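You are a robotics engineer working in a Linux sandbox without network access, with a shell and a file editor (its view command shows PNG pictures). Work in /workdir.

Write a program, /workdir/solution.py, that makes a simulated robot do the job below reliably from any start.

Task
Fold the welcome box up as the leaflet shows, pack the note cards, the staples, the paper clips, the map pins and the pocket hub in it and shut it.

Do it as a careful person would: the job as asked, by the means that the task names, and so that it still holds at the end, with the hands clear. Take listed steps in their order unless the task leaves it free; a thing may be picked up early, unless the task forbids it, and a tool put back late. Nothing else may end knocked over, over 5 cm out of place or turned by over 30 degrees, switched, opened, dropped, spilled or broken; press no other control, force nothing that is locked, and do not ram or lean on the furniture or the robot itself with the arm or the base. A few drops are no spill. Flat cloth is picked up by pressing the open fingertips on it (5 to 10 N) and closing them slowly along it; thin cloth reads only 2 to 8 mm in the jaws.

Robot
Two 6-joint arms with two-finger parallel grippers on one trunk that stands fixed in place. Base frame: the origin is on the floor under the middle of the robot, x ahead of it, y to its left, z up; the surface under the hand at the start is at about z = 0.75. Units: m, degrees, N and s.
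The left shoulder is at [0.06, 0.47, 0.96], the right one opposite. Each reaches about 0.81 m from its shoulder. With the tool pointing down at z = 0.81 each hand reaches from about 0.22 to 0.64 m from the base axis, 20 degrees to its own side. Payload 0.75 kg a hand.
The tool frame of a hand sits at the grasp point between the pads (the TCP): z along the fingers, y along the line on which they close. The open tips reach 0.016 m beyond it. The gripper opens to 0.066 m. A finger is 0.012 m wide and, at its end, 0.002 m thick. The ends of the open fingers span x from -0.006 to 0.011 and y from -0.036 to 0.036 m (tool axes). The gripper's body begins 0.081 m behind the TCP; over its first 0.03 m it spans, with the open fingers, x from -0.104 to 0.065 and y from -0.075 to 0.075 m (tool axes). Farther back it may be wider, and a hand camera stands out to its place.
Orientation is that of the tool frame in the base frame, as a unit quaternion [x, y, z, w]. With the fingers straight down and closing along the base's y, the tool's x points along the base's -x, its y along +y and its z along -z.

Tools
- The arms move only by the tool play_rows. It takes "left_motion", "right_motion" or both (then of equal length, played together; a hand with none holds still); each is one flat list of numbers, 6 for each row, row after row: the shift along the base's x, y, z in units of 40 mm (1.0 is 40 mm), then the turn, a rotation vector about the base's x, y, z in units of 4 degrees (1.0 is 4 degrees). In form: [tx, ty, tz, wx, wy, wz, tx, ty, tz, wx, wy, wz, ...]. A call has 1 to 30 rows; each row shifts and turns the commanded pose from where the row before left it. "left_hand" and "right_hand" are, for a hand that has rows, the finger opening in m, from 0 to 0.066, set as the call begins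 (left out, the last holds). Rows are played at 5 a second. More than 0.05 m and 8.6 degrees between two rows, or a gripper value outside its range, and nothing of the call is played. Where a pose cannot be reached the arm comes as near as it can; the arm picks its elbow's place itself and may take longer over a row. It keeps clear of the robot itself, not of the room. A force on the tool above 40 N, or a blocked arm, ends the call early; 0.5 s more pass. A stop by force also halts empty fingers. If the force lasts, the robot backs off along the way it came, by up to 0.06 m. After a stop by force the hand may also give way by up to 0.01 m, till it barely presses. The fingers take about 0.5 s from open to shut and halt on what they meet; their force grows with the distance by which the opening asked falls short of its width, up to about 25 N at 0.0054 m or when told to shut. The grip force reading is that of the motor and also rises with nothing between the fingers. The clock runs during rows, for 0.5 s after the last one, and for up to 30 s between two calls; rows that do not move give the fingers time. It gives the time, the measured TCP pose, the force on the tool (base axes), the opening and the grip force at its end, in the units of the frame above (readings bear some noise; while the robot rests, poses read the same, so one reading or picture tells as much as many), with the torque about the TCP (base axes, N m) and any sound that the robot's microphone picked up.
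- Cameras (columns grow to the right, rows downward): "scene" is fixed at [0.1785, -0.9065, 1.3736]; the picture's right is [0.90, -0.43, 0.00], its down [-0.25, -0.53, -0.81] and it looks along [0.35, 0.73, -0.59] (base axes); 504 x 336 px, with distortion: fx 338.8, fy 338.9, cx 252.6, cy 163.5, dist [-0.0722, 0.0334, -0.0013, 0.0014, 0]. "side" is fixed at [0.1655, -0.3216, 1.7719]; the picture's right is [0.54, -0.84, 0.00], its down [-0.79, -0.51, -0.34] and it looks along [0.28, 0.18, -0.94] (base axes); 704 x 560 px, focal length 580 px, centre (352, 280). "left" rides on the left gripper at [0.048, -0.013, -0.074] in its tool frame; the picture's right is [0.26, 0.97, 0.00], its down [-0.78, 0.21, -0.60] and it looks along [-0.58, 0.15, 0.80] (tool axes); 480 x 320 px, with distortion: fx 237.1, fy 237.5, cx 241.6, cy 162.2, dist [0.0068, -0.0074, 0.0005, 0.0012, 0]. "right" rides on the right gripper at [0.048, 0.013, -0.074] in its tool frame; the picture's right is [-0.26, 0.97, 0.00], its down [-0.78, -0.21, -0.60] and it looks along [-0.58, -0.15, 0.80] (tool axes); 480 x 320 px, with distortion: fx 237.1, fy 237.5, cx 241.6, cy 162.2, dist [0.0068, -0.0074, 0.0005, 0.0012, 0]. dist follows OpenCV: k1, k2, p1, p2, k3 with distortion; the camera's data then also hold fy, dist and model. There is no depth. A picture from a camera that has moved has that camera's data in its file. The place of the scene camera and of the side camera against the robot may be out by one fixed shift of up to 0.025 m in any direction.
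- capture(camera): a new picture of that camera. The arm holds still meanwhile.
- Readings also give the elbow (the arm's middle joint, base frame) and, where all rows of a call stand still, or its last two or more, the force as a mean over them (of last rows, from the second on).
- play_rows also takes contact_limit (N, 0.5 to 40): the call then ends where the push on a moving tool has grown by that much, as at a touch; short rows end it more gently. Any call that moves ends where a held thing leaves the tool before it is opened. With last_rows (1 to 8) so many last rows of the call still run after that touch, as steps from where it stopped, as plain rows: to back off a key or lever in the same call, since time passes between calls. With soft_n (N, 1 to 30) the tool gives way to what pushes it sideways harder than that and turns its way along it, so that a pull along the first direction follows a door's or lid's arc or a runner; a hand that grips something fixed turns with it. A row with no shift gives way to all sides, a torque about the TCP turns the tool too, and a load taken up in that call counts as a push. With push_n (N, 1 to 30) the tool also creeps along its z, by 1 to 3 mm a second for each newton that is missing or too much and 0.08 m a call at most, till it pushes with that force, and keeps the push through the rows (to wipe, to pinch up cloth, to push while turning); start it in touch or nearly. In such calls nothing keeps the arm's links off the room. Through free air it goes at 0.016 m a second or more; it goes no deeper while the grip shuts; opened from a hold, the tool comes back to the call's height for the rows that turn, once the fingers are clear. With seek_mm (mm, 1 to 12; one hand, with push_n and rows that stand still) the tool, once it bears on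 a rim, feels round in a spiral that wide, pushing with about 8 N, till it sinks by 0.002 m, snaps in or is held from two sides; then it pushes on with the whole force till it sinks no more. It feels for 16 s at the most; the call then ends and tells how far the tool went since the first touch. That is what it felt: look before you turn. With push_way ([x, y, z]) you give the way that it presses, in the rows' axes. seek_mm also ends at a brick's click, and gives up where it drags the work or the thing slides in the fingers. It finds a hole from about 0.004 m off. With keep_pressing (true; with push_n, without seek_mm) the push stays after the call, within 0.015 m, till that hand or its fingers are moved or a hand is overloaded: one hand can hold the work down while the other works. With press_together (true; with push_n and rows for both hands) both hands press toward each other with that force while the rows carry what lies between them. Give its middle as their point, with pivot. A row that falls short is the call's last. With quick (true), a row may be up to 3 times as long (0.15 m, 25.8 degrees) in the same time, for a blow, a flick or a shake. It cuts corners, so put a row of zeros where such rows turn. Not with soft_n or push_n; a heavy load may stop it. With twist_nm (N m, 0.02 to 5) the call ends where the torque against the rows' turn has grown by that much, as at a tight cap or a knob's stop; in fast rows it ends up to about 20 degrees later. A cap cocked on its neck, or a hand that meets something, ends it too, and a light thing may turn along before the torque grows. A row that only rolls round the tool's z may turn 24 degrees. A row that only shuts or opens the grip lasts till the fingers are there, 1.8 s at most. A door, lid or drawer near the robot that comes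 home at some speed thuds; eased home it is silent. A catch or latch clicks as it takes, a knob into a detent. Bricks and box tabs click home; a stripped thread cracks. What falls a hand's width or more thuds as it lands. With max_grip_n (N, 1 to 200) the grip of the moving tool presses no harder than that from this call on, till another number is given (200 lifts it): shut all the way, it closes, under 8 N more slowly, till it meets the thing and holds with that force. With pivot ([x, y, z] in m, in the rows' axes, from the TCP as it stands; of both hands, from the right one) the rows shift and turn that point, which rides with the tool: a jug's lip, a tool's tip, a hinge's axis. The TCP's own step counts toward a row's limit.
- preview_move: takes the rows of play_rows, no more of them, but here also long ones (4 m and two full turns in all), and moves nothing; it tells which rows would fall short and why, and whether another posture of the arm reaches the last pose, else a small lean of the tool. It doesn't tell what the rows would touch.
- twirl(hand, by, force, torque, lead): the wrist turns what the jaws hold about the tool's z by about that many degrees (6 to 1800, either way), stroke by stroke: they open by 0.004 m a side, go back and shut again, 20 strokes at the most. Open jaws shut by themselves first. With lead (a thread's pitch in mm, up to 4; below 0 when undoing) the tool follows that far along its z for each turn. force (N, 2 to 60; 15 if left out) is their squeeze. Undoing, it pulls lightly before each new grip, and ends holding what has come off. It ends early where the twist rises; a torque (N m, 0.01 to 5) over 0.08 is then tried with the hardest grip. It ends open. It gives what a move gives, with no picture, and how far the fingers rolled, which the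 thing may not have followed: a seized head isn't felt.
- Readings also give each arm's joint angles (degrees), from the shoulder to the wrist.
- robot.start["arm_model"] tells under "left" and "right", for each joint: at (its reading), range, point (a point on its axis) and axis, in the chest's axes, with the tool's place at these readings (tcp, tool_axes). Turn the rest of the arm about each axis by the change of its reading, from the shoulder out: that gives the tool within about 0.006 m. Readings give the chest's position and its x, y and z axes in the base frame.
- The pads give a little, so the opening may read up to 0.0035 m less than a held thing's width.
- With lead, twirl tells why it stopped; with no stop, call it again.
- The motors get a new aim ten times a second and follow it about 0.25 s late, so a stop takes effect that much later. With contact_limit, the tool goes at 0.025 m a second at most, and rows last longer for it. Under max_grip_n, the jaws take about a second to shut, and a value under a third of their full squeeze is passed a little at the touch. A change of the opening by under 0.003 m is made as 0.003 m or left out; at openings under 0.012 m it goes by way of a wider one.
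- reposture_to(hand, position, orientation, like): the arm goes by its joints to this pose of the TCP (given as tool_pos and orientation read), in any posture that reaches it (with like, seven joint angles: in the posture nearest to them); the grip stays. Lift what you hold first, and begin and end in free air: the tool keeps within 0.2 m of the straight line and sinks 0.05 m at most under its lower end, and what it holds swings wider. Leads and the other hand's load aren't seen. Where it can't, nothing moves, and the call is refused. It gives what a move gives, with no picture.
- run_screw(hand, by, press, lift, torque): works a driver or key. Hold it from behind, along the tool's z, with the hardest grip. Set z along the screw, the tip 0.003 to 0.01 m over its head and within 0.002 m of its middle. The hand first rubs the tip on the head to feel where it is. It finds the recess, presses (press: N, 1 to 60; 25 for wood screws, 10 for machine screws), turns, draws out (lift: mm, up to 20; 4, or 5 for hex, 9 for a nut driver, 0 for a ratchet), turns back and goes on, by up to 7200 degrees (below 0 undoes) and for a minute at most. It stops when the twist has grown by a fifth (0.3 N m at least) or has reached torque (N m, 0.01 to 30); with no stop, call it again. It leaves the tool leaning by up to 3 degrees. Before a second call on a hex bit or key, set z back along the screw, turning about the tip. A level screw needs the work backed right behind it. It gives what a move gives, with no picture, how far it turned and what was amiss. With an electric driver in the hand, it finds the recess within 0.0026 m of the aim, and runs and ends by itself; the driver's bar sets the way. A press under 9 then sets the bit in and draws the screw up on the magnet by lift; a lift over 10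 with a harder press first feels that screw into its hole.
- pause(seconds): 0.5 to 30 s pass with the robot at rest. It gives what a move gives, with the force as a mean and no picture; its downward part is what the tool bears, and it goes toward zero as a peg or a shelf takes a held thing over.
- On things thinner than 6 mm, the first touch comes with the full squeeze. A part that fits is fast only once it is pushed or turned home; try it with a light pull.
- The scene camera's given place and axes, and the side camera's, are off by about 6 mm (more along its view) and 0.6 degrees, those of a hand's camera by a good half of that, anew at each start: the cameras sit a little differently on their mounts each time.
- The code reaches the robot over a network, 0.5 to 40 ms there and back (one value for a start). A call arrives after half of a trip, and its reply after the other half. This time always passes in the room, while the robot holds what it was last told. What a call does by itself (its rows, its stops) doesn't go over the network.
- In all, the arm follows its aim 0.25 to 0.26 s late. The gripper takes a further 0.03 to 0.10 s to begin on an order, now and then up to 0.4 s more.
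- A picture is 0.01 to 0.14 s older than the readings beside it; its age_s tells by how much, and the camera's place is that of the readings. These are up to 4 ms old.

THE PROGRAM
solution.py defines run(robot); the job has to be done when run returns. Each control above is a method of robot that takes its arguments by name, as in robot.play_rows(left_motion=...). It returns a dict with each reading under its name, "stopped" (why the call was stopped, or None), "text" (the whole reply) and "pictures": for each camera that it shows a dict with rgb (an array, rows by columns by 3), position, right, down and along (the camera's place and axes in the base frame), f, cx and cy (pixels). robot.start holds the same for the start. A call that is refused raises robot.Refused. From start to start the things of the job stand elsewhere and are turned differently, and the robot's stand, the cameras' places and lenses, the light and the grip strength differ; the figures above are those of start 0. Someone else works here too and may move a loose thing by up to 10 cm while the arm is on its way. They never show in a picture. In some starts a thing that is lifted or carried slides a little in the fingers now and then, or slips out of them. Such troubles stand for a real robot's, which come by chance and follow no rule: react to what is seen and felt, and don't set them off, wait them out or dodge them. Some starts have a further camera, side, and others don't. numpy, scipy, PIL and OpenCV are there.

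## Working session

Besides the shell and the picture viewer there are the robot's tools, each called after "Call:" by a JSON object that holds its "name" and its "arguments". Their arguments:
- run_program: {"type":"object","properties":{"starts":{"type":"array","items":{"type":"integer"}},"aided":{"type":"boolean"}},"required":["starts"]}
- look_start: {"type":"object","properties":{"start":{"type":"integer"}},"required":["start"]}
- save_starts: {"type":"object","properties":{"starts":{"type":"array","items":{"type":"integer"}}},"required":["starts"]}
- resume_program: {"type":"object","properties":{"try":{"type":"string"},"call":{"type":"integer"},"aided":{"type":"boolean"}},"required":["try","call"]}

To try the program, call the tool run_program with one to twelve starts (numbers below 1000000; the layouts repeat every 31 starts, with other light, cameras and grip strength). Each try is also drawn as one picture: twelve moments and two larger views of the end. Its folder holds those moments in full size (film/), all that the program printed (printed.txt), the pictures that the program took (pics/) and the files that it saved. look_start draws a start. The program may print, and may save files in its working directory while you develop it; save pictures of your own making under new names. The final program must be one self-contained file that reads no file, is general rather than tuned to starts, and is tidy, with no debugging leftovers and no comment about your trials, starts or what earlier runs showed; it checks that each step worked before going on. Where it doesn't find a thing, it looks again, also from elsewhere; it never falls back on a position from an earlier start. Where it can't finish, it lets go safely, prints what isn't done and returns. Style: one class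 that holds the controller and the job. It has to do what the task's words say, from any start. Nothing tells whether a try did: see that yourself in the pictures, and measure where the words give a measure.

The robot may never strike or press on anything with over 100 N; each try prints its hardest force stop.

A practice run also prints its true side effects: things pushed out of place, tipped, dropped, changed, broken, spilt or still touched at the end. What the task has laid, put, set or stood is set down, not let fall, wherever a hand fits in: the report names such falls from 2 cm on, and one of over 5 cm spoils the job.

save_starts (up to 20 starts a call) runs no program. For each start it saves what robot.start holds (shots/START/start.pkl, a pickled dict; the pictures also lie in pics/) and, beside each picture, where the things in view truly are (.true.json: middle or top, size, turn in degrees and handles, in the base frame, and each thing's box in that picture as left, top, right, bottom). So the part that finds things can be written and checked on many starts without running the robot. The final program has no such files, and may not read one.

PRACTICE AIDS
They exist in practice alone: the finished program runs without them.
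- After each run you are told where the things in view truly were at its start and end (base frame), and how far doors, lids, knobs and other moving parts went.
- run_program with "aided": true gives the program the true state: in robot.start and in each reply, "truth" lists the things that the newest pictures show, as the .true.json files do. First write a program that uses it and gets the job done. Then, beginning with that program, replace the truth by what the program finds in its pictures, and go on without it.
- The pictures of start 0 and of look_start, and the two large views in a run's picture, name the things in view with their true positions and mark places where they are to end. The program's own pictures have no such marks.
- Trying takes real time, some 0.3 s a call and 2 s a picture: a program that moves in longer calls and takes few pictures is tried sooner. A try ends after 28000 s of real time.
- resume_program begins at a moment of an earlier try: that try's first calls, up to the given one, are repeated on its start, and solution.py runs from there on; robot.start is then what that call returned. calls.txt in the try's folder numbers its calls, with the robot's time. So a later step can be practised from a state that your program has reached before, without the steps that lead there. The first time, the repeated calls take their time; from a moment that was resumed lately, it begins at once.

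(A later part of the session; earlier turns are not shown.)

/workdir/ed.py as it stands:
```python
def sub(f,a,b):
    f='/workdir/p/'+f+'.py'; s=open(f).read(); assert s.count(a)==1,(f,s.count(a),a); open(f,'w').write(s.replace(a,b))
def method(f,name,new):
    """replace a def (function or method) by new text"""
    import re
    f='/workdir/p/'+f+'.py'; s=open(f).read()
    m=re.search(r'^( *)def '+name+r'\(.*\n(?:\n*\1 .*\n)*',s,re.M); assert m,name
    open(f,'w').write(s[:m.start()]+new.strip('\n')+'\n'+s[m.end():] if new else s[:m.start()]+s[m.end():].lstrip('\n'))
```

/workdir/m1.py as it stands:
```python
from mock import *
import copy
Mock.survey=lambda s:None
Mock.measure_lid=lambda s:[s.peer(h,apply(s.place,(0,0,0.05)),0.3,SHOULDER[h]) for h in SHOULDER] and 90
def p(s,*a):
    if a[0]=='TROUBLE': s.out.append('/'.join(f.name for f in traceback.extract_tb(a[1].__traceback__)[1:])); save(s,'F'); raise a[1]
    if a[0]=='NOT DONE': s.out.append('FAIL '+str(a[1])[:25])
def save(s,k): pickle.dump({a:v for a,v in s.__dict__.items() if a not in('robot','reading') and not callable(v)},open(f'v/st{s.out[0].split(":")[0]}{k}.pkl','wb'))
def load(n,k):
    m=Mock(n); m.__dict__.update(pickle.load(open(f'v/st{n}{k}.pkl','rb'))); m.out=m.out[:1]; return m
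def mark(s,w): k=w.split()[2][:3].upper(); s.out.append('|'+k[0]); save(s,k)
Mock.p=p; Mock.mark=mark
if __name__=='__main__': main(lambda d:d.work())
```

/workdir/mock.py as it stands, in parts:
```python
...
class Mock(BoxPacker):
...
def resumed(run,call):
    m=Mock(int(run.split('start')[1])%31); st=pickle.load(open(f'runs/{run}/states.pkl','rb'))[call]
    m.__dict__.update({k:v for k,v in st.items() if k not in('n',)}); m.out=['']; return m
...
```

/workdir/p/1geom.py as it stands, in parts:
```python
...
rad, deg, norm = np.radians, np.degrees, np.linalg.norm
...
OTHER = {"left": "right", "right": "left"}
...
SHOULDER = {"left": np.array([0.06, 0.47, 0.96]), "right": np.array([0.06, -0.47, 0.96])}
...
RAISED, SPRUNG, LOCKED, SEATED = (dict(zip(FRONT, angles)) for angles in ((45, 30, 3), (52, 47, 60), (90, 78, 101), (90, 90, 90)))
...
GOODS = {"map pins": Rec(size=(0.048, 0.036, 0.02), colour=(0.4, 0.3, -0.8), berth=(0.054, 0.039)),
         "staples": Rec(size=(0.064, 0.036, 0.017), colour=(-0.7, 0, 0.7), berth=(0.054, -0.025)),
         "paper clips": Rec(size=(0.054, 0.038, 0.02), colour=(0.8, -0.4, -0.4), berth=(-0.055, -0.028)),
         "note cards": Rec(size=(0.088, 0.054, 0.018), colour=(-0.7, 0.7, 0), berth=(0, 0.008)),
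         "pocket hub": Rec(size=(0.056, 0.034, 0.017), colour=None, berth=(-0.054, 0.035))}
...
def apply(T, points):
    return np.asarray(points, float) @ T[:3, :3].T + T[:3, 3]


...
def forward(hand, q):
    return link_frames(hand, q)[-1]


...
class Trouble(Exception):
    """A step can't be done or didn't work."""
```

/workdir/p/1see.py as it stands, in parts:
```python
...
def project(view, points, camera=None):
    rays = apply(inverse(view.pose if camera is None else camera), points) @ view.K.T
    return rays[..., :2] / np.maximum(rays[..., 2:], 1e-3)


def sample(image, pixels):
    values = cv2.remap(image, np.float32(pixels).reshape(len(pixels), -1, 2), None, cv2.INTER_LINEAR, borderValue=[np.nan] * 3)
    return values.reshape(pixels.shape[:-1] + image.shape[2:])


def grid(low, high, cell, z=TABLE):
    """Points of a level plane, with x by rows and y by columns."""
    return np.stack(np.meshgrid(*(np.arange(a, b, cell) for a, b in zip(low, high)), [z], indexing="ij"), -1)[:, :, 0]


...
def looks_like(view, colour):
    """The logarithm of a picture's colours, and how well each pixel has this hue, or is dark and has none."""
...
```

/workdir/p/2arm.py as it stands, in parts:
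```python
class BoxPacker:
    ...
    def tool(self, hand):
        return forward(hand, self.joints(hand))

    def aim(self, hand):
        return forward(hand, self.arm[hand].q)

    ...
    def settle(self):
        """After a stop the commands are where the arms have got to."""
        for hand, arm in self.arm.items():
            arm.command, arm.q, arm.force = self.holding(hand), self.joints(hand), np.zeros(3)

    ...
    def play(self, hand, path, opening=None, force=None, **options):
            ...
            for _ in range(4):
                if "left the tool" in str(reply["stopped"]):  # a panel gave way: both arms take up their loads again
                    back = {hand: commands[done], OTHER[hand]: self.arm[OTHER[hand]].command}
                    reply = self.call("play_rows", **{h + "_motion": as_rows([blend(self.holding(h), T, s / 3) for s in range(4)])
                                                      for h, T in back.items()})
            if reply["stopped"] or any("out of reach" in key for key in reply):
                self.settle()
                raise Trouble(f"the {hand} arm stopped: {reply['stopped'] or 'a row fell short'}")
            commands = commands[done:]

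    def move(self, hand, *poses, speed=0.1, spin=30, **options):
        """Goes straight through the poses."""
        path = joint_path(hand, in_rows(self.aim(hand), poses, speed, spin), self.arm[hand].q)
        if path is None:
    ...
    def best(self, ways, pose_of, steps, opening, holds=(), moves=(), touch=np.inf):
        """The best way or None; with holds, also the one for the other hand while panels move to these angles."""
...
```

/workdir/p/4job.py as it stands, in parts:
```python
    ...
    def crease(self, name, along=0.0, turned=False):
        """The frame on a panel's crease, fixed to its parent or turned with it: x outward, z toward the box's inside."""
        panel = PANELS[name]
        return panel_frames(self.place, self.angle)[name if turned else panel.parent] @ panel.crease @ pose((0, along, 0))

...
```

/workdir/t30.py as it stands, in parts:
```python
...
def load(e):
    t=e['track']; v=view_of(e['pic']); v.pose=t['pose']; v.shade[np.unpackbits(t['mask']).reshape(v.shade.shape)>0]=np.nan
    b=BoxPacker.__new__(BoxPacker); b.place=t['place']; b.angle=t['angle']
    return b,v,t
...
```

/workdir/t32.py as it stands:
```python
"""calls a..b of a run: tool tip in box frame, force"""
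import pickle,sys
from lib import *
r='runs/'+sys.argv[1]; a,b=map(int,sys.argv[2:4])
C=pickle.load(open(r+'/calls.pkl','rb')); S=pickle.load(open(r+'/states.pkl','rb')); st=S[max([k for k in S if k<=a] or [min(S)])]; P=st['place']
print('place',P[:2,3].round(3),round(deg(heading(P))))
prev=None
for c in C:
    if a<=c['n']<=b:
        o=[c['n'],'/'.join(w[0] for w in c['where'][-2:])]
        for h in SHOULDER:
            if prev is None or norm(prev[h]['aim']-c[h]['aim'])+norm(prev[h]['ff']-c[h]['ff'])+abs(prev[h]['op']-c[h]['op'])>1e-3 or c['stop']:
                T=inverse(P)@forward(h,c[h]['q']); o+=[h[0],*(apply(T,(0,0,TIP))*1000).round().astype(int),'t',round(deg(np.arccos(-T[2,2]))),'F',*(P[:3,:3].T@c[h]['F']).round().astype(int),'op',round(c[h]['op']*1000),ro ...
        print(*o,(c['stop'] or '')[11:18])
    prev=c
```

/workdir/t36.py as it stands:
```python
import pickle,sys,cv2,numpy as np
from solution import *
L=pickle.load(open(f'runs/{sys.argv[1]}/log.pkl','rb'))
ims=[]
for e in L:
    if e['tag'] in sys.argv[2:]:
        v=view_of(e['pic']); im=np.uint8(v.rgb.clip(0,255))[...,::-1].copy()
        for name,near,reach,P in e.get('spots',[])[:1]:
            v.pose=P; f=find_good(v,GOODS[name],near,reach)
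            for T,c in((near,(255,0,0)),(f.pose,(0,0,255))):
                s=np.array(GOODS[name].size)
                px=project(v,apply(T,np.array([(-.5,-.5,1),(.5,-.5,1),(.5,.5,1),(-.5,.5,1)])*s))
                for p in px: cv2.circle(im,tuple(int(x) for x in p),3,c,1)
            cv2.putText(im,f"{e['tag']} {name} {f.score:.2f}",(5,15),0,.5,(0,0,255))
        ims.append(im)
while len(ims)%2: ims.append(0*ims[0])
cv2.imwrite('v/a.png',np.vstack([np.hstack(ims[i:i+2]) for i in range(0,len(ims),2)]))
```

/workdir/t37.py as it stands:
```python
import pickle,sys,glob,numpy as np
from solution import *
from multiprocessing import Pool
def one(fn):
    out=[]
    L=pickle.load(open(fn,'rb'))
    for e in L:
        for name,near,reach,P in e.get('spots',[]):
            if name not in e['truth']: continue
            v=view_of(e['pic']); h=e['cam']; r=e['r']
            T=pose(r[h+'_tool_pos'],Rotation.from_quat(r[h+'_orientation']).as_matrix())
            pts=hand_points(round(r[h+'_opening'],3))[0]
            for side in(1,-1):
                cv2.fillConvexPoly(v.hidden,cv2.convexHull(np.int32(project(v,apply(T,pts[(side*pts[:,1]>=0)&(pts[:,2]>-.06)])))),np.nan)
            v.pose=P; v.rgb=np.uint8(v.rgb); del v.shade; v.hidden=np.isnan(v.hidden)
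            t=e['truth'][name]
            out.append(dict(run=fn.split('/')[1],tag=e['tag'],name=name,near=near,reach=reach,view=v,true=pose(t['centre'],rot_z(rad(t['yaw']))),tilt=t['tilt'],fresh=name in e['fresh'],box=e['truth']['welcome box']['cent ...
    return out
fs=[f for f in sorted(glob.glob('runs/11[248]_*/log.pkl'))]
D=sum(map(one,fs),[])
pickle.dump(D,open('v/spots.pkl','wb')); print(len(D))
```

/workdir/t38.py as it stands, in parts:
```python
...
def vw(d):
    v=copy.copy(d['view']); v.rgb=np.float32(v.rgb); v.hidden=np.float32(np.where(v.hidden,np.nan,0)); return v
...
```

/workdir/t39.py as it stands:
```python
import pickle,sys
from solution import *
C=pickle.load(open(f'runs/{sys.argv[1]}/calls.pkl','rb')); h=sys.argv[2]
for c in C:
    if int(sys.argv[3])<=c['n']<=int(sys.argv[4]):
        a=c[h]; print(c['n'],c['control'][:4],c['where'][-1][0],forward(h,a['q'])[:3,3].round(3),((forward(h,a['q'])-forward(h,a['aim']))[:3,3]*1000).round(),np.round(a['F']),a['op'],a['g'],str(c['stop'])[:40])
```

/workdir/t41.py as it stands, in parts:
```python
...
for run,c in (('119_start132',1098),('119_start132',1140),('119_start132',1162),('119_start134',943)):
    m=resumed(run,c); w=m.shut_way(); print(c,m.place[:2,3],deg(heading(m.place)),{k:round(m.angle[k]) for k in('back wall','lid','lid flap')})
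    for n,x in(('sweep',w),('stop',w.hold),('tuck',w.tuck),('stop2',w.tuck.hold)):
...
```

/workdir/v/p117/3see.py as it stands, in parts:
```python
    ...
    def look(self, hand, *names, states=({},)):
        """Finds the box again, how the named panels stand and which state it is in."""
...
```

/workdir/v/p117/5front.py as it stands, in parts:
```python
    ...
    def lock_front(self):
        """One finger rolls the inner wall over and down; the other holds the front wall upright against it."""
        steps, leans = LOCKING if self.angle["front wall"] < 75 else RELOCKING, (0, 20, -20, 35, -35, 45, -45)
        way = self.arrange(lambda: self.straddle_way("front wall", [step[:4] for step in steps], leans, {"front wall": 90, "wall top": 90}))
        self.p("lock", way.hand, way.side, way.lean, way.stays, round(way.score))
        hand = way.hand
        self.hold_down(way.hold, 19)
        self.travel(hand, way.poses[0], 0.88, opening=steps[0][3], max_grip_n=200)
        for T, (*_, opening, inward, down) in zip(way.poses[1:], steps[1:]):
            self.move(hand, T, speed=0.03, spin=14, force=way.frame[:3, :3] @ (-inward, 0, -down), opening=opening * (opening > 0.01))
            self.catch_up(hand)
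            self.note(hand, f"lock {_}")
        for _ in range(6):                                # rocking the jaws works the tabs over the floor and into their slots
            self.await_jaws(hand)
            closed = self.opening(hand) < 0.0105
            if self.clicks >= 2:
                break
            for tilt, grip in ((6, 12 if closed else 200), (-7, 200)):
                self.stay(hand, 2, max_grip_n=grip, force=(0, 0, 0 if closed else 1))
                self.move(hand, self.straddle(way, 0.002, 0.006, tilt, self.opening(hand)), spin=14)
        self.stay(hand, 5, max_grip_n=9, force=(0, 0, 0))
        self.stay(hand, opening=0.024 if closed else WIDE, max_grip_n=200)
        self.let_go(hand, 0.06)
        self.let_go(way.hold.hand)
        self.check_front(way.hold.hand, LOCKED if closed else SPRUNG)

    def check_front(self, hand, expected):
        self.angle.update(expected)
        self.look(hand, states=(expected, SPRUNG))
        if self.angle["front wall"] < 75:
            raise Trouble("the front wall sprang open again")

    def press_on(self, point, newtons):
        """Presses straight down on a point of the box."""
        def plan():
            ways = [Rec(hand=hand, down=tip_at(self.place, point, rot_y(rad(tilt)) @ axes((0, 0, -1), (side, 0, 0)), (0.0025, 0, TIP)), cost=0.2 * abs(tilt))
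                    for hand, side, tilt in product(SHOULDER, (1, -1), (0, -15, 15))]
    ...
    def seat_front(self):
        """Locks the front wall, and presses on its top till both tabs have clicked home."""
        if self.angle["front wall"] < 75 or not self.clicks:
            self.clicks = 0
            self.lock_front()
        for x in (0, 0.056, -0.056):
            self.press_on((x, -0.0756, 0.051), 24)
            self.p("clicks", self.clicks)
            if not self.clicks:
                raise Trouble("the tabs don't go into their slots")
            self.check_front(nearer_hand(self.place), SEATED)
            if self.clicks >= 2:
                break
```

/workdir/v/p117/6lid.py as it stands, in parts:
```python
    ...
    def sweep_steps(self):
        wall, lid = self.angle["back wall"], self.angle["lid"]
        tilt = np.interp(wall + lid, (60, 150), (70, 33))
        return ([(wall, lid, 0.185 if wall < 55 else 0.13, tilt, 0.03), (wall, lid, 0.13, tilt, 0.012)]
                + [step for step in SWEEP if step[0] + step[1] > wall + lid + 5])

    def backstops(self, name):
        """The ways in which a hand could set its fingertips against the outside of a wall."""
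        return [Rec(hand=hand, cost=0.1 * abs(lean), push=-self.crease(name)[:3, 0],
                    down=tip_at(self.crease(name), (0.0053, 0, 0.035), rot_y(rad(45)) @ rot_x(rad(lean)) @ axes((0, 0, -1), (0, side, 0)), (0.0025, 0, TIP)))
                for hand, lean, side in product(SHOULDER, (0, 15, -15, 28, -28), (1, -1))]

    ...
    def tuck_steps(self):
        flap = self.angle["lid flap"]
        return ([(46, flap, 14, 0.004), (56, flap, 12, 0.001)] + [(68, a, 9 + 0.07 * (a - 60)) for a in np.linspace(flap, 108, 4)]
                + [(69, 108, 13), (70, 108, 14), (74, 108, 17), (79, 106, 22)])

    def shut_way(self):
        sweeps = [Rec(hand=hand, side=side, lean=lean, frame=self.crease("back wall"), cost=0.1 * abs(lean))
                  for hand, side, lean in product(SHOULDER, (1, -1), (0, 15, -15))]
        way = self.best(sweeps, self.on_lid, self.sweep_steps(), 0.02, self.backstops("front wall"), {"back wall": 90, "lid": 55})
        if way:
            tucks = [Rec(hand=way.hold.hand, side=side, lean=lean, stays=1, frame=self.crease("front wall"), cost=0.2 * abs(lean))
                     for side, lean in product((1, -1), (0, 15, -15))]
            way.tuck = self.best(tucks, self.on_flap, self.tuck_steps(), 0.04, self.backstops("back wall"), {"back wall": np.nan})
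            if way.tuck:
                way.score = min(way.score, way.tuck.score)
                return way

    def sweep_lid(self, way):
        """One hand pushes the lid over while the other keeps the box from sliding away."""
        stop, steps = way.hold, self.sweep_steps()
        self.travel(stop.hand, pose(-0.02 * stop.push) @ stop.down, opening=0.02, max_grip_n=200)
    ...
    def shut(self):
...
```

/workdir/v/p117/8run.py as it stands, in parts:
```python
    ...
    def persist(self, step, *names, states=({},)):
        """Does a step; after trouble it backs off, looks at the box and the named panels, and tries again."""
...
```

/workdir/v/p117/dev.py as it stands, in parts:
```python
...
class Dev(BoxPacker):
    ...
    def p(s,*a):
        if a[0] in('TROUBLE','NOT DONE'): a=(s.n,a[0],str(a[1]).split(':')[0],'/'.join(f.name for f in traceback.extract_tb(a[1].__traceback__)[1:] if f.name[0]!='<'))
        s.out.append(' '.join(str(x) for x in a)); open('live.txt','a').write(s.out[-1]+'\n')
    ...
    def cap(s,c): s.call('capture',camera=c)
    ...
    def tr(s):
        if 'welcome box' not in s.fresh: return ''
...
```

View /workdir/runs/119_start132/film.png

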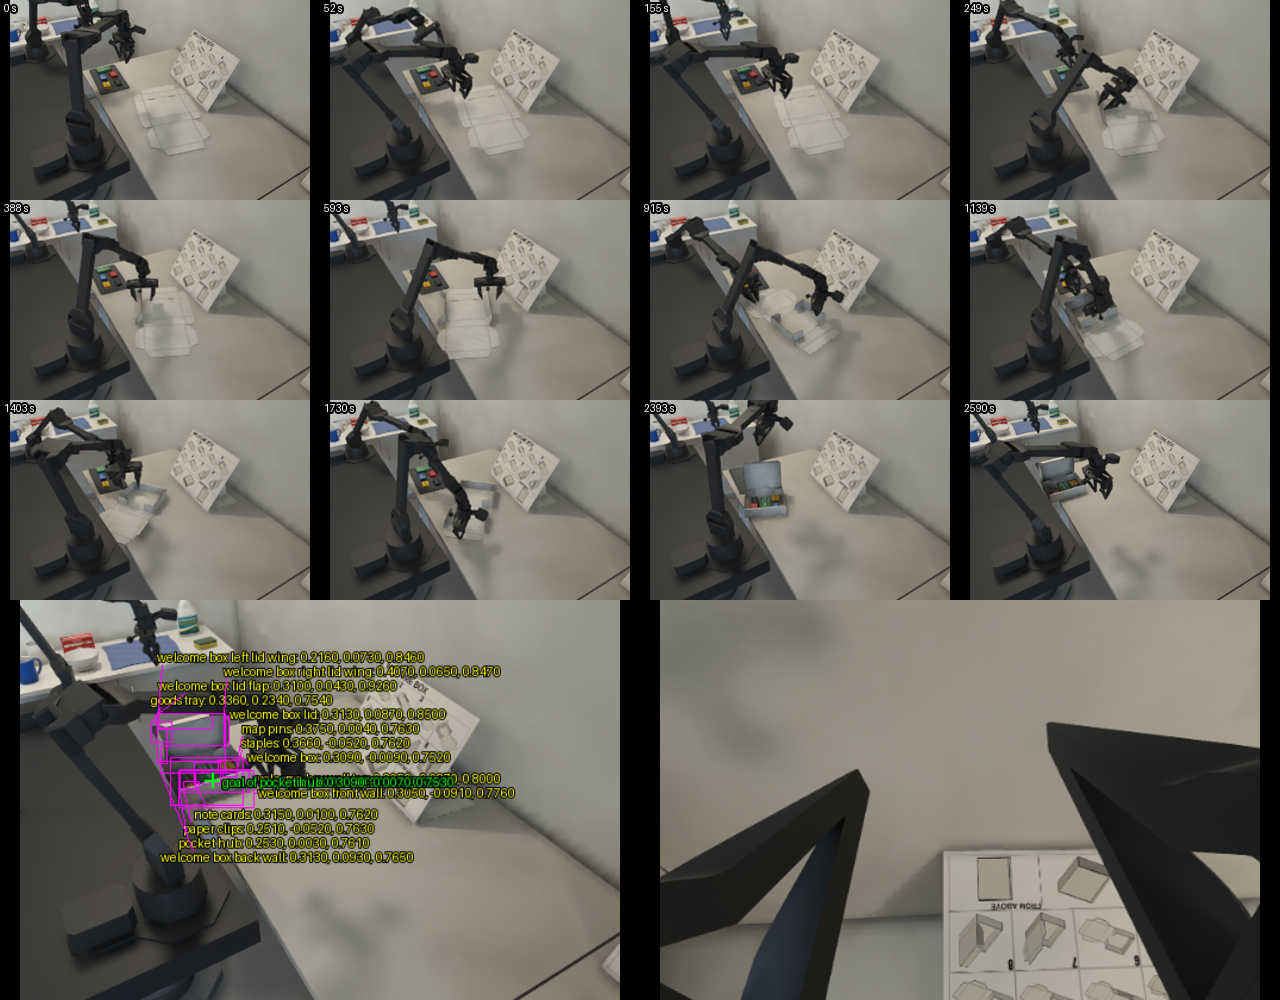

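```bash
cd /workdir && python3 t39.py 119_start132 left 1146 1149; python3 t39.py 119_start132 left 1169 1172;  python3 t39.py 119_start132 left 1104 1112; sed -n '/MARK packing the pocket/,$p' runs/119_start132/out.txt | grep -v look; grep -n "" runs/119_start132/calls.txt | sed -n '1160,1164p' | cut -c1-200; python3 - <<'E'
import pickle
C=pickle.load(open('/workdir/runs/119_start132/calls.pkl','rb'))
print([(c['n'],c['t']) for c in C if c['n'] in (1145,1146,1147,1148,1149,1169,1170,1171,1172)])
E
python3 t36.py 119_start132 1140 1162
```

```text
1146 play sweep_lid [ 0.408 -0.024  0.922] [-0.  0.  0.] [-2.  3.  0.] 0.0198 0.0 None
1147 play sweep_lid [ 0.456 -0.038  0.846] [56. 43. -5.] [-2.  4.  2.] 0.0198 0.0 None
1148 play sweep_lid [ 0.431 -0.073  0.847] [33. 19.  2.] [-4.  4.  2.] 0.0198 0.1 None
1149 play sweep_lid [ 0.404 -0.098  0.842] [8. 4. 3.] [-3.  4.  2.] 0.0198 0.0 None
1169 play travel [ 0.394 -0.065  0.945] [-0.  0.  4.] [-0. -1.  6.] 0.0198 0.1 None
1170 play sweep_lid [ 0.392 -0.081  0.934] [-0.  1. -1.] [-3.  4.  5.] 0.0198 0.0 None
1171 play sweep_lid [ 0.433 -0.086  0.919] [42.  6. 70.] [-3. -2. 26.] 0.0193 0.0 None
1172 play sweep_lid [ 0.415 -0.096  0.865] [25.  6. 21.] [-2.  7. 14.] 0.0196 0.1 None
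1104 play travel [0.488 0.065 0.861] [-1. -1. -0.] [-4.  2.  1.] 0.0198 0.1 None
1105 play sweep_lid [0.464 0.019 0.843] [ 1.  1. -0.] [-4.  3.  1.] 0.0198 0.0 None
1106 play sweep_lid [ 0.421 -0.059  0.883] [-2. -2.  4.] [-0.  1. -3.] 0.0198 0.0 None
1107 play sweep_lid [ 0.391 -0.111  0.864] [-7. -6.  1.] [-3.  6.  1.] 0.0198 0.1 None
1108 play sweep_lid [ 0.375 -0.131  0.853] [-12.  -8.   2.] [-2.  8.  2.] 0.0197 0.0 None
1109 play sweep_lid [ 0.366 -0.143  0.845] [-16.  -9.  -1.] [-1.  8.  3.] 0.0196 0.0 None
1110 play sweep_lid [ 0.363 -0.149  0.837] [-14.  -6.  -2.] [-2.  7.  3.] 0.0196 0.1 None
1111 play sweep_lid [ 0.362 -0.154  0.835] [-11.  -4.  -3.] [-4.  8.  4.] 0.0198 0.0 None
1112 play sweep_lid [ 0.362 -0.158  0.833] [-8. -2. -3.] [-3.  9.  2.] 0.0198 0.0 None
MARK packing the pocket hub 1078 t 2240.7
shift to [ 0.398 -0.269] 207
shift to [ 0.349 -0.205] 333
shut left -18
1115 TROUBLE the left arm can't follow its path shut/tuck_flap/move
shift to [ 0.39  -0.171] 352
shut left -8
1154 TROUBLE the left arm can't follow its path shut/tuck_flap/move
shut left -8
lid 52 0.34 0.4
1203 TROUBLE the lid sprang open again shut
1207 face r UNSURE 18 0.27 err 54.8 -186.3 -0.4 bw+6 l-24 @ 0.309 -0.009 357 
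1211 face r UNSURE 13 0.21 err 40.6 -153.9 -2.0 bw-19 l-30 @ 0.309 -0.009 357 
END @ 0.309 -0.009 357  rfe=90 fw=89 wt=89 bw=33 rlw=96 l=77 lf=58 llw=95 clicks 2
real 2954 cpu 431 sim 2590.0 calls 1216
1160:1160 2466.9 s play_rows
1161:1161 2468.8 s play_rows
1162:1162 2468.8 s capture
1163:1163 2474.6 s play_rows
1164:1164 2480.1 s play_rows
[(1145, 2442.3), (1146, 2444.0), (1147, 2446.6), (1148, 2447.5), (1149, 2448.6), (1169, 2490.7), (1170, 2491.7), (1171, 2494.0), (1172, 2494.9)]
```

```bash
cd /workdir && cat > t42.py <<'E'
from lib import *
from collections import defaultdict
S=defaultdict(list)
for fn in sorted(glob.glob(f'runs/{sys.argv[1]}_*/calls.pkl')):
    C=pickle.load(open(fn,'rb'))
    for c in C:
        if c['control']!='play_rows': continue
        for h in SHOULDER:
            e=norm((forward(h,c[h]['q'])-forward(h,c[h]['aim']))[:3,3])*1000
            S['/'.join(w[0] for w in c['where'][-2:])].append((round(e),round(norm(c[h]['F'])),fn[14:-10],c['n'],h[0]))
for k,v in sorted(S.items()):
    v.sort(reverse=True); top=[]
    for x in v:
        if x[2] not in [t[2] for t in top]: top.append(x)
    if v[0][0]>14: print(k,' '.join('%dmm/%dN(%s:%d%s)'%t for t in top[:4]))
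E
python3 t42.py '11[89]'
```

```text
build_back/raise_back 45mm/6N(115:767r) 43mm/5N(119:839r) 43mm/5N(110:865r) 43mm/4N(127:834r)
carry/travel 174mm/5N(117:860l) 105mm/3N(101:930l) 52mm/5N(121:980l) 49mm/3N(120:970l)
circle_blank/travel 127mm/6N(125:6l) 124mm/8N(138:6l) 116mm/3N(121:36r) 108mm/4N(136:11l)
fold/stroke 15mm/7N(136:163r) 14mm/17N(110:72r) 13mm/10N(132:193r) 13mm/8N(99:59r)
fold_ear/travel 75mm/4N(99:338r) 75mm/4N(112:306r) 73mm/4N(108:361r) 72mm/5N(117:289r)
hold_down/travel 200mm/4N(115:373l) 114mm/4N(134:360l) 100mm/4N(138:300l) 90mm/4N(136:344l)
lift_lid/let_go 19mm/2N(101:828l) 17mm/2N(132:951l) 13mm/4N(137:804l) 12mm/2N(129:740l)
pack/carry 123mm/1N(110:922l) 49mm/6N(115:801l) 40mm/6N(101:878r) 38mm/4N(132:1011r)
park/travel 114mm/4N(136:46r) 113mm/4N(108:44r) 112mm/4N(117:42r) 88mm/4N(133:23l)
peer/travel 22mm/4N(120:909l) 14mm/7N(132:199r) 13mm/6N(119:910l) 12mm/5N(101:282l)
raise_back/let_go 15mm/2N(132:980l) 11mm/3N(136:851l) 11mm/2N(129:758l) 11mm/2N(117:770l)
raise_back/travel 74mm/5N(117:763r) 69mm/2N(99:777r) 69mm/2N(121:895r) 68mm/2N(127:831r)
seat_front/lock_front 16mm/6N(125:489l) 13mm/5N(128:522l) 12mm/6N(132:565l) 12mm/5N(117:480l)
shift_box/shift_box 141mm/4N(132:418r) 141mm/4N(101:343r) 10mm/5N(129:770r) 9mm/7N(136:929r)
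shift_box/travel 37mm/1N(110:905l) 36mm/4N(132:1131r) 35mm/5N(115:892r) 26mm/5N(101:803r)
shut/sweep_lid 82mm/26N(132:1171l) 10mm/6N(115:912r) 9mm/7N(119:949r) 9mm/7N(117:884r)
shut/tuck_flap 108mm/5N(133:973l) 106mm/4N(95:917l) 93mm/5N(115:918l) 92mm/4N(129:877l)
stroke/roll 15mm/28N(127:61r) 14mm/30N(110:71r) 14mm/29N(125:209r) 13mm/25N(134:225r)
stroke/travel 122mm/3N(137:611r) 115mm/5N(133:646r) 82mm/5N(110:756r) 78mm/4N(115:615r)
sweep_lid/travel 135mm/6N(125:966l) 103mm/5N(127:945l) 90mm/5N(137:915l) 83mm/5N(108:969l)
tuck_flap/let_go 60mm/26N(132:1198l) 6mm/1N(108:1007r) 4mm/3N(136:987r) 4mm/3N(115:941r)
turn_ears/fold_ear 49mm/5N(119:394r) 43mm/7N(127:334r) 42mm/4N(95:384r) 42mm/4N(121:473r)
```

```bash
cd /workdir && python3 - <<'E'
t=open('t42.py').read()
t=t.replace("for c in C:\n","for c,nx in zip(C,C[1:]):\n").replace("            e=norm","            if c['where']==nx['where'] and norm(c[h]['aim']-nx[h]['aim'])<1e-9: continue\n            e=norm")
open('t42.py','w').write(t)
E
python3 t42.py '11[89]'
```

```text
fold/stroke 15mm/7N(136:163r) 14mm/17N(110:72r) 13mm/10N(132:193r) 13mm/8N(99:59r)
lift_lid/let_go 19mm/2N(101:828l) 17mm/2N(132:951l) 13mm/4N(137:804l) 12mm/2N(129:740l)
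pack/carry 15mm/25N(108:919l) 15mm/15N(112:899l) 13mm/2N(95:898l) 11mm/5N(132:1059l)
park/travel 17mm/7N(123:3r) 16mm/6N(119:3r) 14mm/6N(99:3r) 14mm/6N(132:203r)
peer/travel 22mm/4N(120:909l) 14mm/7N(132:199r) 13mm/6N(119:910l) 12mm/5N(101:282l)
raise_back/let_go 15mm/2N(132:980l) 11mm/3N(136:851l) 11mm/2N(129:758l) 11mm/2N(117:770l)
shut/sweep_lid 82mm/26N(132:1171l) 10mm/6N(115:912r) 9mm/7N(119:949r) 9mm/7N(117:884r)
shut/tuck_flap 64mm/38N(132:1178l) 7mm/6N(95:918l) 7mm/6N(138:878r) 7mm/3N(99:896r)
stroke/roll 15mm/28N(127:61r) 14mm/30N(110:71r) 14mm/29N(125:209r) 13mm/25N(134:225r)
tuck_flap/let_go 60mm/26N(132:1198l) 6mm/1N(108:1007r) 4mm/3N(136:987r) 4mm/3N(115:941r)
```

```bash
cd /workdir && cat > t43.py <<'E'
"""mock shut from the real packed states"""
from m1 import *
import re
Mock.p=lambda s,*a:None
def one(fn):
    mm=re.findall(r'MARK packing the pocket hub (\d+)',open(fn).read()) or re.findall(r'MARK packing the paper clips (\d+)',open(fn).read())
    if not mm: return ''
    m=resumed(fn.split('/')[1],int(mm[0])); t=time.time()
    sw=m.sweep_lid
    def f(w): m.out.append(f'{w.side},{w.lean},q5={deg(np.min(w.path,0)[4]):.0f};{w.tuck.side},{w.tuck.lean}'); sw(w)
    m.sweep_lid=f
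    try: m.shut()
    except Trouble as e: m.out.append('FAIL '+str(e))
    return fn[14:-8]+' '.join(m.out)+f' {time.time()-t:.0f}s'
from multiprocessing import Pool
cv2.setNumThreads(1)
print(*Pool(2).map(one,sorted(glob.glob(f'runs/{sys.argv[1]}/out.txt')),1),sep=' | ')
E
OMP_NUM_THREADS=1 python3 t43.py '11[89]_*' x; python3 - <<'E'
from ed import *
method('6lid','shut_way','''
    def shut_way(self):
        """The hand that sweeps the lid over goes on, without rolling, to back the box for the other one's tuck."""
        tucks = [Rec(hand=hand, side=side, lean=lean, stays=1, frame=self.crease("front wall"), cost=0.2 * abs(lean))
                 for hand, side, lean in product(SHOULDER, (1, -1), (0, 15, -15))]
        tuck = self.best(tucks, self.on_flap, self.tuck_steps(), 0.04, self.backstops("back wall"), {"back wall": np.nan})
        if not tuck:
            return None
        sweeps = [Rec(hand=tuck.hold.hand, side=tuck.hold.side, lean=lean, frame=self.crease("back wall"), cost=0.1 * abs(lean))
                  for lean in (0, 15, -15)]
        way = self.best(sweeps, self.on_lid, self.sweep_steps(), 0.02, self.backstops("front wall"), {"back wall": 90, "lid": 55})
        if way:
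            way.tuck, way.score = tuck, min(way.score, tuck.score)
        return way
''')
sub('6lid','Rec(hand=hand, cost=0.1 * abs(lean), push','Rec(hand=hand, side=side, cost=0.1 * abs(lean), push')
sub('2arm','''            commands = commands[done:]
''','''            commands = commands[done:]
        if norm((self.tool(hand) - self.aim(hand))[:3, 3]) > 0.03 and norm(self.reading[hand + "_ft_force"]) > 15:
            self.settle()
            raise Trouble(f"something is in the {hand} hand's way")
''')
method('5front','check_front','''
    def check_front(self, hand, expected):
        """Once a tab has clicked, the front wall counts as open only if both hands see it so."""
        for hand in (hand, OTHER[hand]) if self.clicks else (hand,):
            self.angle.update(expected)
            self.look(hand, states=(expected, SPRUNG) if self.clicks < 2 else (expected,))
            if self.angle["front wall"] >= 75:
                return
        raise Trouble("the front wall sprang open again")
''')
sub('5front','''        if self.angle["front wall"] < 75 or not self.clicks:
            self.clicks = 0
''','''        if self.angle["front wall"] < 75 and self.clicks < 2 or not self.clicks:
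''')
E
OMP_NUM_THREADS=1 python3 t43.py '11[89]_*' x; python3 t32.py 118_start112 895 902;  grep -h -A1 -B1 " alt " runs/11[89]_*/out.txt | grep -v "^--" | python3 -c "
import sys,re,collections
d=collections.defaultdict(list)
L=[l.replace('UNSURE','').split() for l in sys.stdin]
o=[]
for a,b in zip(L,L[1:]):
    if len(b)>1 and b[1]=='alt' and a[0]==b[0] and a[1]=='look': o.append(round(float(b[2])*float(b[3])/float(a[3])/float(a[4]),2))
print(sorted(o))"
```

```text
101 >(44,-29,194) >(35,-20,346) l13 -1,0,q5=47;-1,0 147s | 108 >(37,-1,187) r9 1,0,q5=44;1,0 2s | 110 r9 1,-15,q5=51;1,0 0s | 112 r13 1,-15,q5=53;1,0 1s | 115 >(40,-8,181) r9 1,0,q5=45;1,-15 2s | 117 r9 1,0,q5=41;1,0 0s | 119 r9 1,0,q5=46;1,0 0s | 120 >(35,-10,189) r8 1,0,q5=50;1,0 1s | 121 r9 1,0,q5=42;1,0 0s | 123 r9 1,0,q5=45;1,0 0s | 95 r9 1,0,q5=45;1,-15 0s | 99 r9 1,0,q5=41;1,0 0s | 125 r8 1,-15,q5=54;1,0 0s | 127 r8 1,0,q5=49;1,0 0s |  | 129 r9 1,-15,q5=51;1,0 0s | 131 >(33,-6,173) r8 1,-15,q5=49;1,0 2s | 132 >(40,-27,207) >(38,-21,343) l11 -1,-15,q5=33;-1,0 121s | 133 r11 1,0,q5=44;1,0 1s | 134 r8 1,-15,q5=53;1,0 0s | 135 r8 1,-15,q5=48;1,0 0s | 136 r8 1,0,q5=40;1,0 0s | 137 r8 1,-15,q5=51;1,0 0s | 138 r8 1,0,q5=39;1,0 0s
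101 >(44,-29,194) >(35,-20,346) l13 -1,0,q5=47;-1,0 204s | 108 >(37,-1,187) r9 1,0,q5=44;1,0 2s | 110 r9 1,-15,q5=51;1,0 0s | 112 r13 1,-15,q5=53;1,0 1s | 115 >(40,-8,181) r9 1,0,q5=45;1,-15 1s | 117 r9 1,0,q5=41;1,0 0s | 119 r9 1,0,q5=46;1,0 0s | 120 >(35,-10,189) r8 1,0,q5=50;1,0 1s | 121 r9 1,0,q5=42;1,0 0s | 123 r9 1,0,q5=45;1,0 0s | 95 r9 1,0,q5=45;1,-15 0s | 99 r9 1,0,q5=41;1,0 0s | 125 r8 1,-15,q5=54;1,0 0s | 127 r8 1,0,q5=49;1,0 0s |  | 129 r9 1,-15,q5=51;1,0 0s | 131 >(33,-6,173) r8 1,-15,q5=49;1,0 2s | 132 >(40,-27,207) >(38,-21,343) l11 -1,-15,q5=33;-1,0 171s | 133 r11 1,0,q5=44;1,0 1s | 134 r8 1,-15,q5=53;1,0 0s | 135 r8 1,-15,q5=48;1,0 0s | 136 r8 1,0,q5=40;1,0 0s | 137 r8 1,-15,q5=51;1,0 0s | 138 r8 1,0,q5=39;1,0 0s
place [0.353 0.021] -178
895 carry/await_jaws 
896 pack/carry l -371 -162 50 t 43 F -1 0 -4 op 56 7 | 
897 pack/carry l 1 18 38 t 43 F 0 -1 2 op 56 7 | 
898 pack/carry l -4 26 26 t 44 F 4 -6 13 op 56 7 | 
899 pack/carry l -4 26 26 t 44 F 3 -6 14 op 58 0 | 
900 pack/carry l -1 20 80 t 43 F -1 1 -1 op 58 0 | 
901 peer/travel l 21 -22 201 t 22 F -1 1 -2 op 66 0 | 
902 peer/snap 
[0.47, 0.55, 0.58, 0.6, 0.61, 0.62, 0.63, 0.63, 0.63, 0.65, 0.65, 0.65, 0.65, 0.65, 0.67, 0.67, 0.67, 0.7, 0.71, 0.71, 0.72, 0.72, 0.73, 0.73, 0.75, 0.75, 0.75, 0.78, 0.8, 0.81, 0.82, 0.82, 0.83, 0.83, 0.84, 0.84, 0.84, 0.84, 0.85, 0.85, 0.86, 0.86, 0.87, 0.88, 0.89, 0.89, 0.9, 0.91, 0.92, 0.94, 1.0, 1.08, 1.08, 1.13, 1.16]
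```

```bash
cd /workdir && python3 - <<'E'
from ed import *
method('5front','check_front','''
    def check_front(self, hand, expected):
        """Till both tabs have clicked, the front wall may spring open."""
        self.angle.update(expected)
        self.look(hand, states=(expected, SPRUNG) if self.clicks < 2 else (expected,))
        if self.angle["front wall"] < 75:
            raise Trouble("the front wall sprang open again")
''')
E
cat > p/x.py <<'E'
STATE=('119_start132',1078)
def job(d):
    d.verbose=True; d.persist(d.shut, "back wall", "lid", "lid flap"); d.cap('scene'); d.last={}; d.p('END',d.tr())
E
./mk; python3 t32.py 119_start132 165 176; sed -n '/MARK packing the paper/,/MARK packing the note/p' runs/119_start135/out.txt | cut -c1-100
```

```text
place [ 0.492 -0.321] 153
165 stroke/press r 87 0 3 t 0 F -1 0 16 op 66 0 | 
166 stroke/await_jaws 
167 stroke/roll r 81 1 10 t 17 F 4 3 18 op 48 0 | 
168 stroke/roll r 76 1 15 t 33 F 6 3 19 op 42 0 | 
169 stroke/roll r 71 1 17 t 45 F 8 4 16 op 37 0 | 
170 stroke/roll r 70 1 14 t 46 F 9 4 21 op 31 0 | 
171 stroke/roll r 67 1 13 t 47 F 5 3 13 op 25 4 | 
172 stroke/roll l 484 -589 211 t 10 F 1 -1 0 op 66 0 | r 65 1 11 t 47 F -1 0 5 op 20 1 | row 3 (
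173 stroke/roll l 484 -589 211 t 10 F 0 0 -1 op 66 0 | r 63 1 11 t 46 F -2 0 6 op 20 1 | row 3 (
174 fold/stroke l 484 -589 211 t 10 F 1 0 0 op 66 0 | r 63 0 11 t 46 F -1 0 5 op 20 1 | 
175 fold/stroke r 65 0 14 t 46 F 0 -1 12 op 27 0 | 
176 fold/stroke r 69 -1 14 t 34 F -1 -1 12 op 36 0 | 
MARK packing the paper clips 917 t 1887.6
919 spot nc 0.15 False 
921 spot nc 0.52 False 
923 spot nc 0.03 False 
925 spot nc 0.00 False 
927 spot nc 0.26 False 
929 spot nc 0.19 False 
931 spot nc 0.43 False 
933 spot nc 0.12 False 
935 spot nc 0.01 False 
937 spot nc 0.27 False 
937 TROUBLE the note cards can't be found pack/pack/seek
939 look r  32 0.65 err -1.4 -1.2 -0.2 rs-3 lbe+3 @ 0.403 -0.011 166 
939 look r  32 0.65 err -1.3 -1.3 -0.2 rs-3 lbe+3 @ 0.403 -0.011 166 
941 spot nc 0.14 False 
943 spot nc 0.54 -1.6 -0.5 -0.4 
carry left -3 [-18.   0.]
946 spot nc 0.62 -1.3 0.4 -0.4 
957 look l  48 0.71 err -0.0 -2.6 0.0 rs-3 rfe-4 @ 0.403 -0.011 166 
957 spot nc 0.40 False in [ 3.  9. 12.] 90 t0
957 TROUBLE the note cards didn't come to lie in the box pack/pack
960 look r  33 0.64 err -0.8 -1.5 0.0 rs-3 lbe+3 @ 0.403 -0.011 166 
960 look r  33 0.66 err -0.7 -0.9 -0.2 rs-3 lbe+3 @ 0.403 -0.011 166 
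963 spot nc 0.62 -0.6 -1.3 -0.2 in [ 3.  9. 12.] 90 t0
MARK packing the note cards 963 t 1971.3
```

Call:
{"name": "resume_program", "arguments": {"try": "119_start132", "call": 1078, "aided": true}}

```text
start 132: the program ran to its end; ended at 2404 s after 65 calls; force stops 1, the hardest at 41 N; side effects: none; picture: runs/120_start132/film.png
truly, at the start (base frame, m): welcome box middle [0.523, -0.32, 0.751], turned 163.0 degrees; note cards middle [0.388, 0.188, 0.763], turned -4.0 degrees; welcome box inside top [0.522, -0.321, 0.753], turned 163.0 degrees; staples middle [0.35, 0.106, 0.762], turned 81.0 degrees; paper clips middle [0.416, 0.1, 0.764], turned 86.0 degrees; map pins middle [0.334, 0.01, 0.764], turned 79.0 degrees; pocket hub middle [0.402, 0.004, 0.762], turned 85.0 degrees; welcome box right front ear middle [0.435, -0.18, 0.751], turned to -0.0 degrees (shut 90.0, open 0.0); welcome box right side middle [0.403, -0.282, 0.751], turned to 0.0 degrees (shut 90.0, open 0.0); goods tray middle [0.376, 0.091, 0.754], turned -7.0 degrees; welcome box right back ear middle [0.371, -0.383, 0.751], turned to 0.0 degrees (shut 90.0, open 0.0); welcome box front wall middle [0.554, -0.219, 0.751], turned to -0.0 degrees (shut 90.0, open 0.0); welcome box wall top middle [0.562, -0.193, 0.751], turned to -0.0 degrees (shut 90.0, open 0.0); welcome box inner wall middle [0.57, -0.167, 0.751], turned to -0.0 degrees (shut 90.0, open 0.0); welcome box back wall middle [0.491, -0.421, 0.751], turned to -0.0 degrees (shut 90.0, open 0.0); welcome box right lid wing middle [0.35, -0.485, 0.751], turned to 0.0 degrees (shut 90.0, open 0.0)
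truly, at the end (base frame, m): welcome box middle [0.334, -0.24, 0.751], turned -20.0 degrees; note cards middle [0.337, -0.223, 0.762], turned -114.0 degrees; welcome box inside top [0.335, -0.238, 0.753], turned -20.0 degrees; staples middle [0.376, -0.281, 0.761], turned 69.0 degrees; paper clips middle [0.27, -0.238, 0.763], turned -113.0 degrees; map pins middle [0.398, -0.217, 0.763], turned -111.0 degrees; pocket hub middle [0.295, -0.179, 0.761], turned -113.0 degrees; welcome box left back ear middle [0.292, -0.141, 0.775], turned to 90.7 degrees (shut 90.0, open 0.0); welcome box wall top middle [0.307, -0.314, 0.799], turned to 92.9 degrees (shut 90.0, open 0.0); welcome box back wall middle [0.363, -0.162, 0.776], turned to 87.5 degrees (shut 90.0, open 0.0); welcome box left lid wing middle [0.246, -0.203, 0.781], turned to 94.1 degrees (shut 90.0, open 0.0); welcome box left side middle [0.239, -0.205, 0.776], turned to 91.6 degrees (shut 90.0, open 0.0); welcome box lid middle [0.336, -0.233, 0.799], turned to 92.8 degrees (shut 90.0, open 0.0); welcome box lid flap middle [0.31, -0.306, 0.779], turned to 86.8 degrees (shut 90.0, open 0.0); welcome box front wall middle [0.306, -0.317, 0.776], turned to 89.4 degrees (shut 90.0, open 0.0); welcome box inner wall middle [0.308, -0.31, 0.776], turned to 86.3 degrees (shut 90.0, open 0.0)
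truly, parts that move: welcome box right front ear turns from 90 (shut) to 0 (open) degrees: -0 at the start, -62.4 to 147.1 on the way, 89.6 at the end; welcome box right side turns from 90 (shut) to 0 (open) degrees: 0 at the start, 0 to 154.6 on the way, 91.6 at the end; welcome box right back ear turns from 90 (shut) to 0 (open) degrees: 0 at the start, -62.4 to 152.2 on the way, 90.2 at the end; welcome box front wall turns from 90 (shut) to 0 (open) degrees: -0 at the start, -2.3 to 90.6 on the way, 89.4 at the end; welcome box wall top turns from 90 (shut) to 0 (open) degrees: -0 at the start, -0.1 to 97.9 on the way, 92.9 at the end; welcome box inner wall turns from 90 (shut) to 0 (open) degrees: -0 at the start, -1.1 to 109.8 on the way, 86.3 at the end; welcome box back wall turns from 90 (shut) to 0 (open) degrees: -0 at the start, -1.4 to 90.6 on the way, 87.5 at the end; welcome box right lid wing turns from 90 (shut) to 0 (open) degrees: 0 at the start, 0 to 162.1 on the way, 96 at the end
```

```bash
cd /workdir; cut -c1-110 runs/120_start132/out.txt | tail -32; python3 t36.py 119_start135 919 921 931 943
```

```text
shift to [ 0.398 -0.269] 207
1087 look r  30 0.72 err 0.8 1.2 -0.4 wt-3 iw+4 rs-3 rfe-4 ls-3 lfe-4 @ 0.396 -0.267 206 
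shift to [ 0.334 -0.235] 341
1098 look r  48 0.71 err 1.7 3.4 -0.1 wt-3 iw+4 rs-3 ls-3 lfe-4 @ 0.337 -0.236 340  bw=35
shut left -16
1114 swept e -4 -3 -2 F -5 2 2 op 19.9 1 @ 0.338 -0.232 340  bw=90 l=68
1120 short 3.6 f 1.7 e 1 0 2 F -1 3 2 op 19.7 0 @ 0.337 -0.235 340  lf=74
1122 short 0.2 f 2.9 e 0 -1 0 F -2 7 1 op 19.7 0 @ 0.337 -0.235 340  l=70 lf=88
1124 short 1.2 f 4.3 e 1 -1 1 F -2 8 2 op 19.6 0 @ 0.336 -0.236 340  lf=115
1126 short -0.4 f 4.2 e 1 -1 1 F -1 7 1 op 19.7 0 @ 0.336 -0.236 340  bw=89 lf=120
1128 short -4.1 f 3.8 e 0 -1 1 F -3 7 2 op 19.7 0 @ 0.336 -0.236 340 
1130 short -3.9 f 3.3 e 0 -1 0 F -2 5 1 op 19.7 0 @ 0.336 -0.236 340  l=75
1132 short -4.0 f 2.7 e -1 -2 0 F -2 5 1 op 19.7 0 @ 0.336 -0.237 340  bw=90 l=80
1134 in e 0 -2 1 F 2 0 0 op 19.8 0 @ 0.335 -0.237 340  bw=89 l=88 lf=92
1136 down e 0 -2 1 F 1 0 1 op 19.8 0 @ 0.334 -0.239 340  l=92 lf=88
1138 off e 1 0 3 F 5 -4 -3 op 19.8 0 @ 0.334 -0.24 340  bw=88 l=93 lf=87
lid 92 0.99 0.36
END @ 0.334 -0.24 340  fw=89 wt=93 iw=86 bw=88 l=93 lf=87 llw=94 lbe=91 ls=92
real 332 cpu 175 sim 2403.9 calls 1143
```

View /workdir/v/a.png

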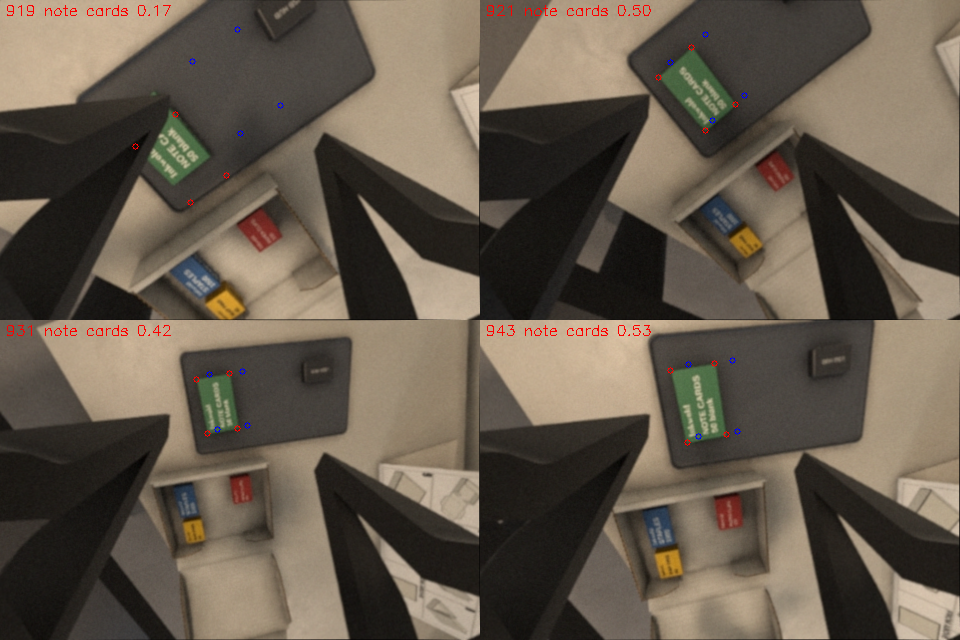

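```bash
cd /workdir && sed -i 's/11\[248\]/11[2489]/' t37.py && python3 t37.py && cat >> t38.py <<'E'
    S=[r[0] for r,d in zip(R,D) if d['name']=='note cards' and d['reach']>.1 and r[1]<16 and r[2]<5]
    print('cards far',np.percentile(S,(10,25,50,75)).round(2),[round(float(r[0]),2) for r,d in zip(R,D) if d['name']=='note cards' and d['run'][-3:] in('135','101') and r[1]<16 and r[2]<5 and int(d['tag'])>915])
E
OMP_NUM_THREADS=1 python3 t38.py | grep "cards\|hub\|pins"; python3 - <<'E'
from t38 import *
ims=[]
for d in D:
    if d['name']=='note cards' and (d['run'][-3:],d['tag']) in (('135','921'),('135','931'),('135','957'),('101','933')):
        v=vw(d); m=looks_like(v,GOODS['note cards'].colour)[1]; ims.append(np.uint8(m*255))
        c=project(v,apply(d['true'],grid((-.04,-.02),(.04,.02),.002,.009))); l=sample(looks_like(v,None if 0 else (1,0,0))[0],c).reshape(-1,3); h=l-l.mean(1,keepdims=True); print(d['tag'],np.nanmedian(h,0),np.nanmean(sample(m,c)))
E
```

```text
954
map pins far 42 [0.4, 0.59, 0.59, 0.63, 0.69, 0.74, 0.74, 0.75] BAD 9 [(0.49, 9, 29, '266', '882'), (0.4, 14, 69, '269', '920'), (0.36, 6, 53, '9131', '778'), (0.35, 8, 44, '469', '839')]
map pins close 42 [0.78, 0.79, 0.79, 0.8, 0.8, 0.82, 0.82, 0.82] BAD 0 []
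map pins box 41 [0.57, 0.67, 0.68, 0.69, 0.7, 0.7, 0.7, 0.71] BAD 0 []
note cards far 129 [0.12, 0.14, 0.17, 0.18, 0.18, 0.19, 0.21, 0.23] BAD 49 [(0.43, 29, 86, '478', '825'), (0.4, 5, 6, '480', '923'), (0.33, 21, 88, '8120', '885'), (0.33, 14, 90, '480', '853')]
note cards close 47 [0.49, 0.52, 0.52, 0.54, 0.55, 0.56, 0.56, 0.58] BAD 1 [(0.67, 23, 0, '267', '895')]
note cards box 42 [0.37, 0.4, 0.44, 0.51, 0.52, 0.52, 0.52, 0.53] BAD 3 [(0.0, 358, 34, '266', '960'), (0.0, 358, 34, '266', '937'), (0.0, 198, 7, '9135', '925')]
pocket hub far 82 [0.49, 0.5, 0.52, 0.58, 0.59, 0.64, 0.65, 0.66] BAD 45 [(0.64, 134, 28, '275', '763'), (0.58, 17, 1, '8119', '867'), (0.55, 8, 11, '9132', '986'), (0.54, 117, 25, '487', '849')]
pocket hub close 42 [0.61, 0.73, 0.74, 0.74, 0.75, 0.76, 0.79, 0.79] BAD 1 [(0.21, 47, 5, '8119', '916')]
pocket hub box 40 [0.56, 0.72, 0.75, 0.77, 0.78, 0.78, 0.79, 0.79] BAD 0 []
cards far [0.29 0.45 0.61 0.67] [0.63, 0.49, 0.41, 0.35, 0.67, 0.52, 0.43, 0.67, 0.54, 0.43, 0.37, 0.66, 0.52, 0.52, 0.29, 0.19, 0.43, 0.12, 0.27, 0.54, 0.62, 0.4, 0.62]
933 [-0.1908  0.2354 -0.0422] 0.54034096
921 [-0.1562  0.1848 -0.0242] 0.43563285
931 [-0.1451  0.1776 -0.0272] 0.3997838
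957 [-0.1578  0.2055 -0.0385] 0.44715297
```

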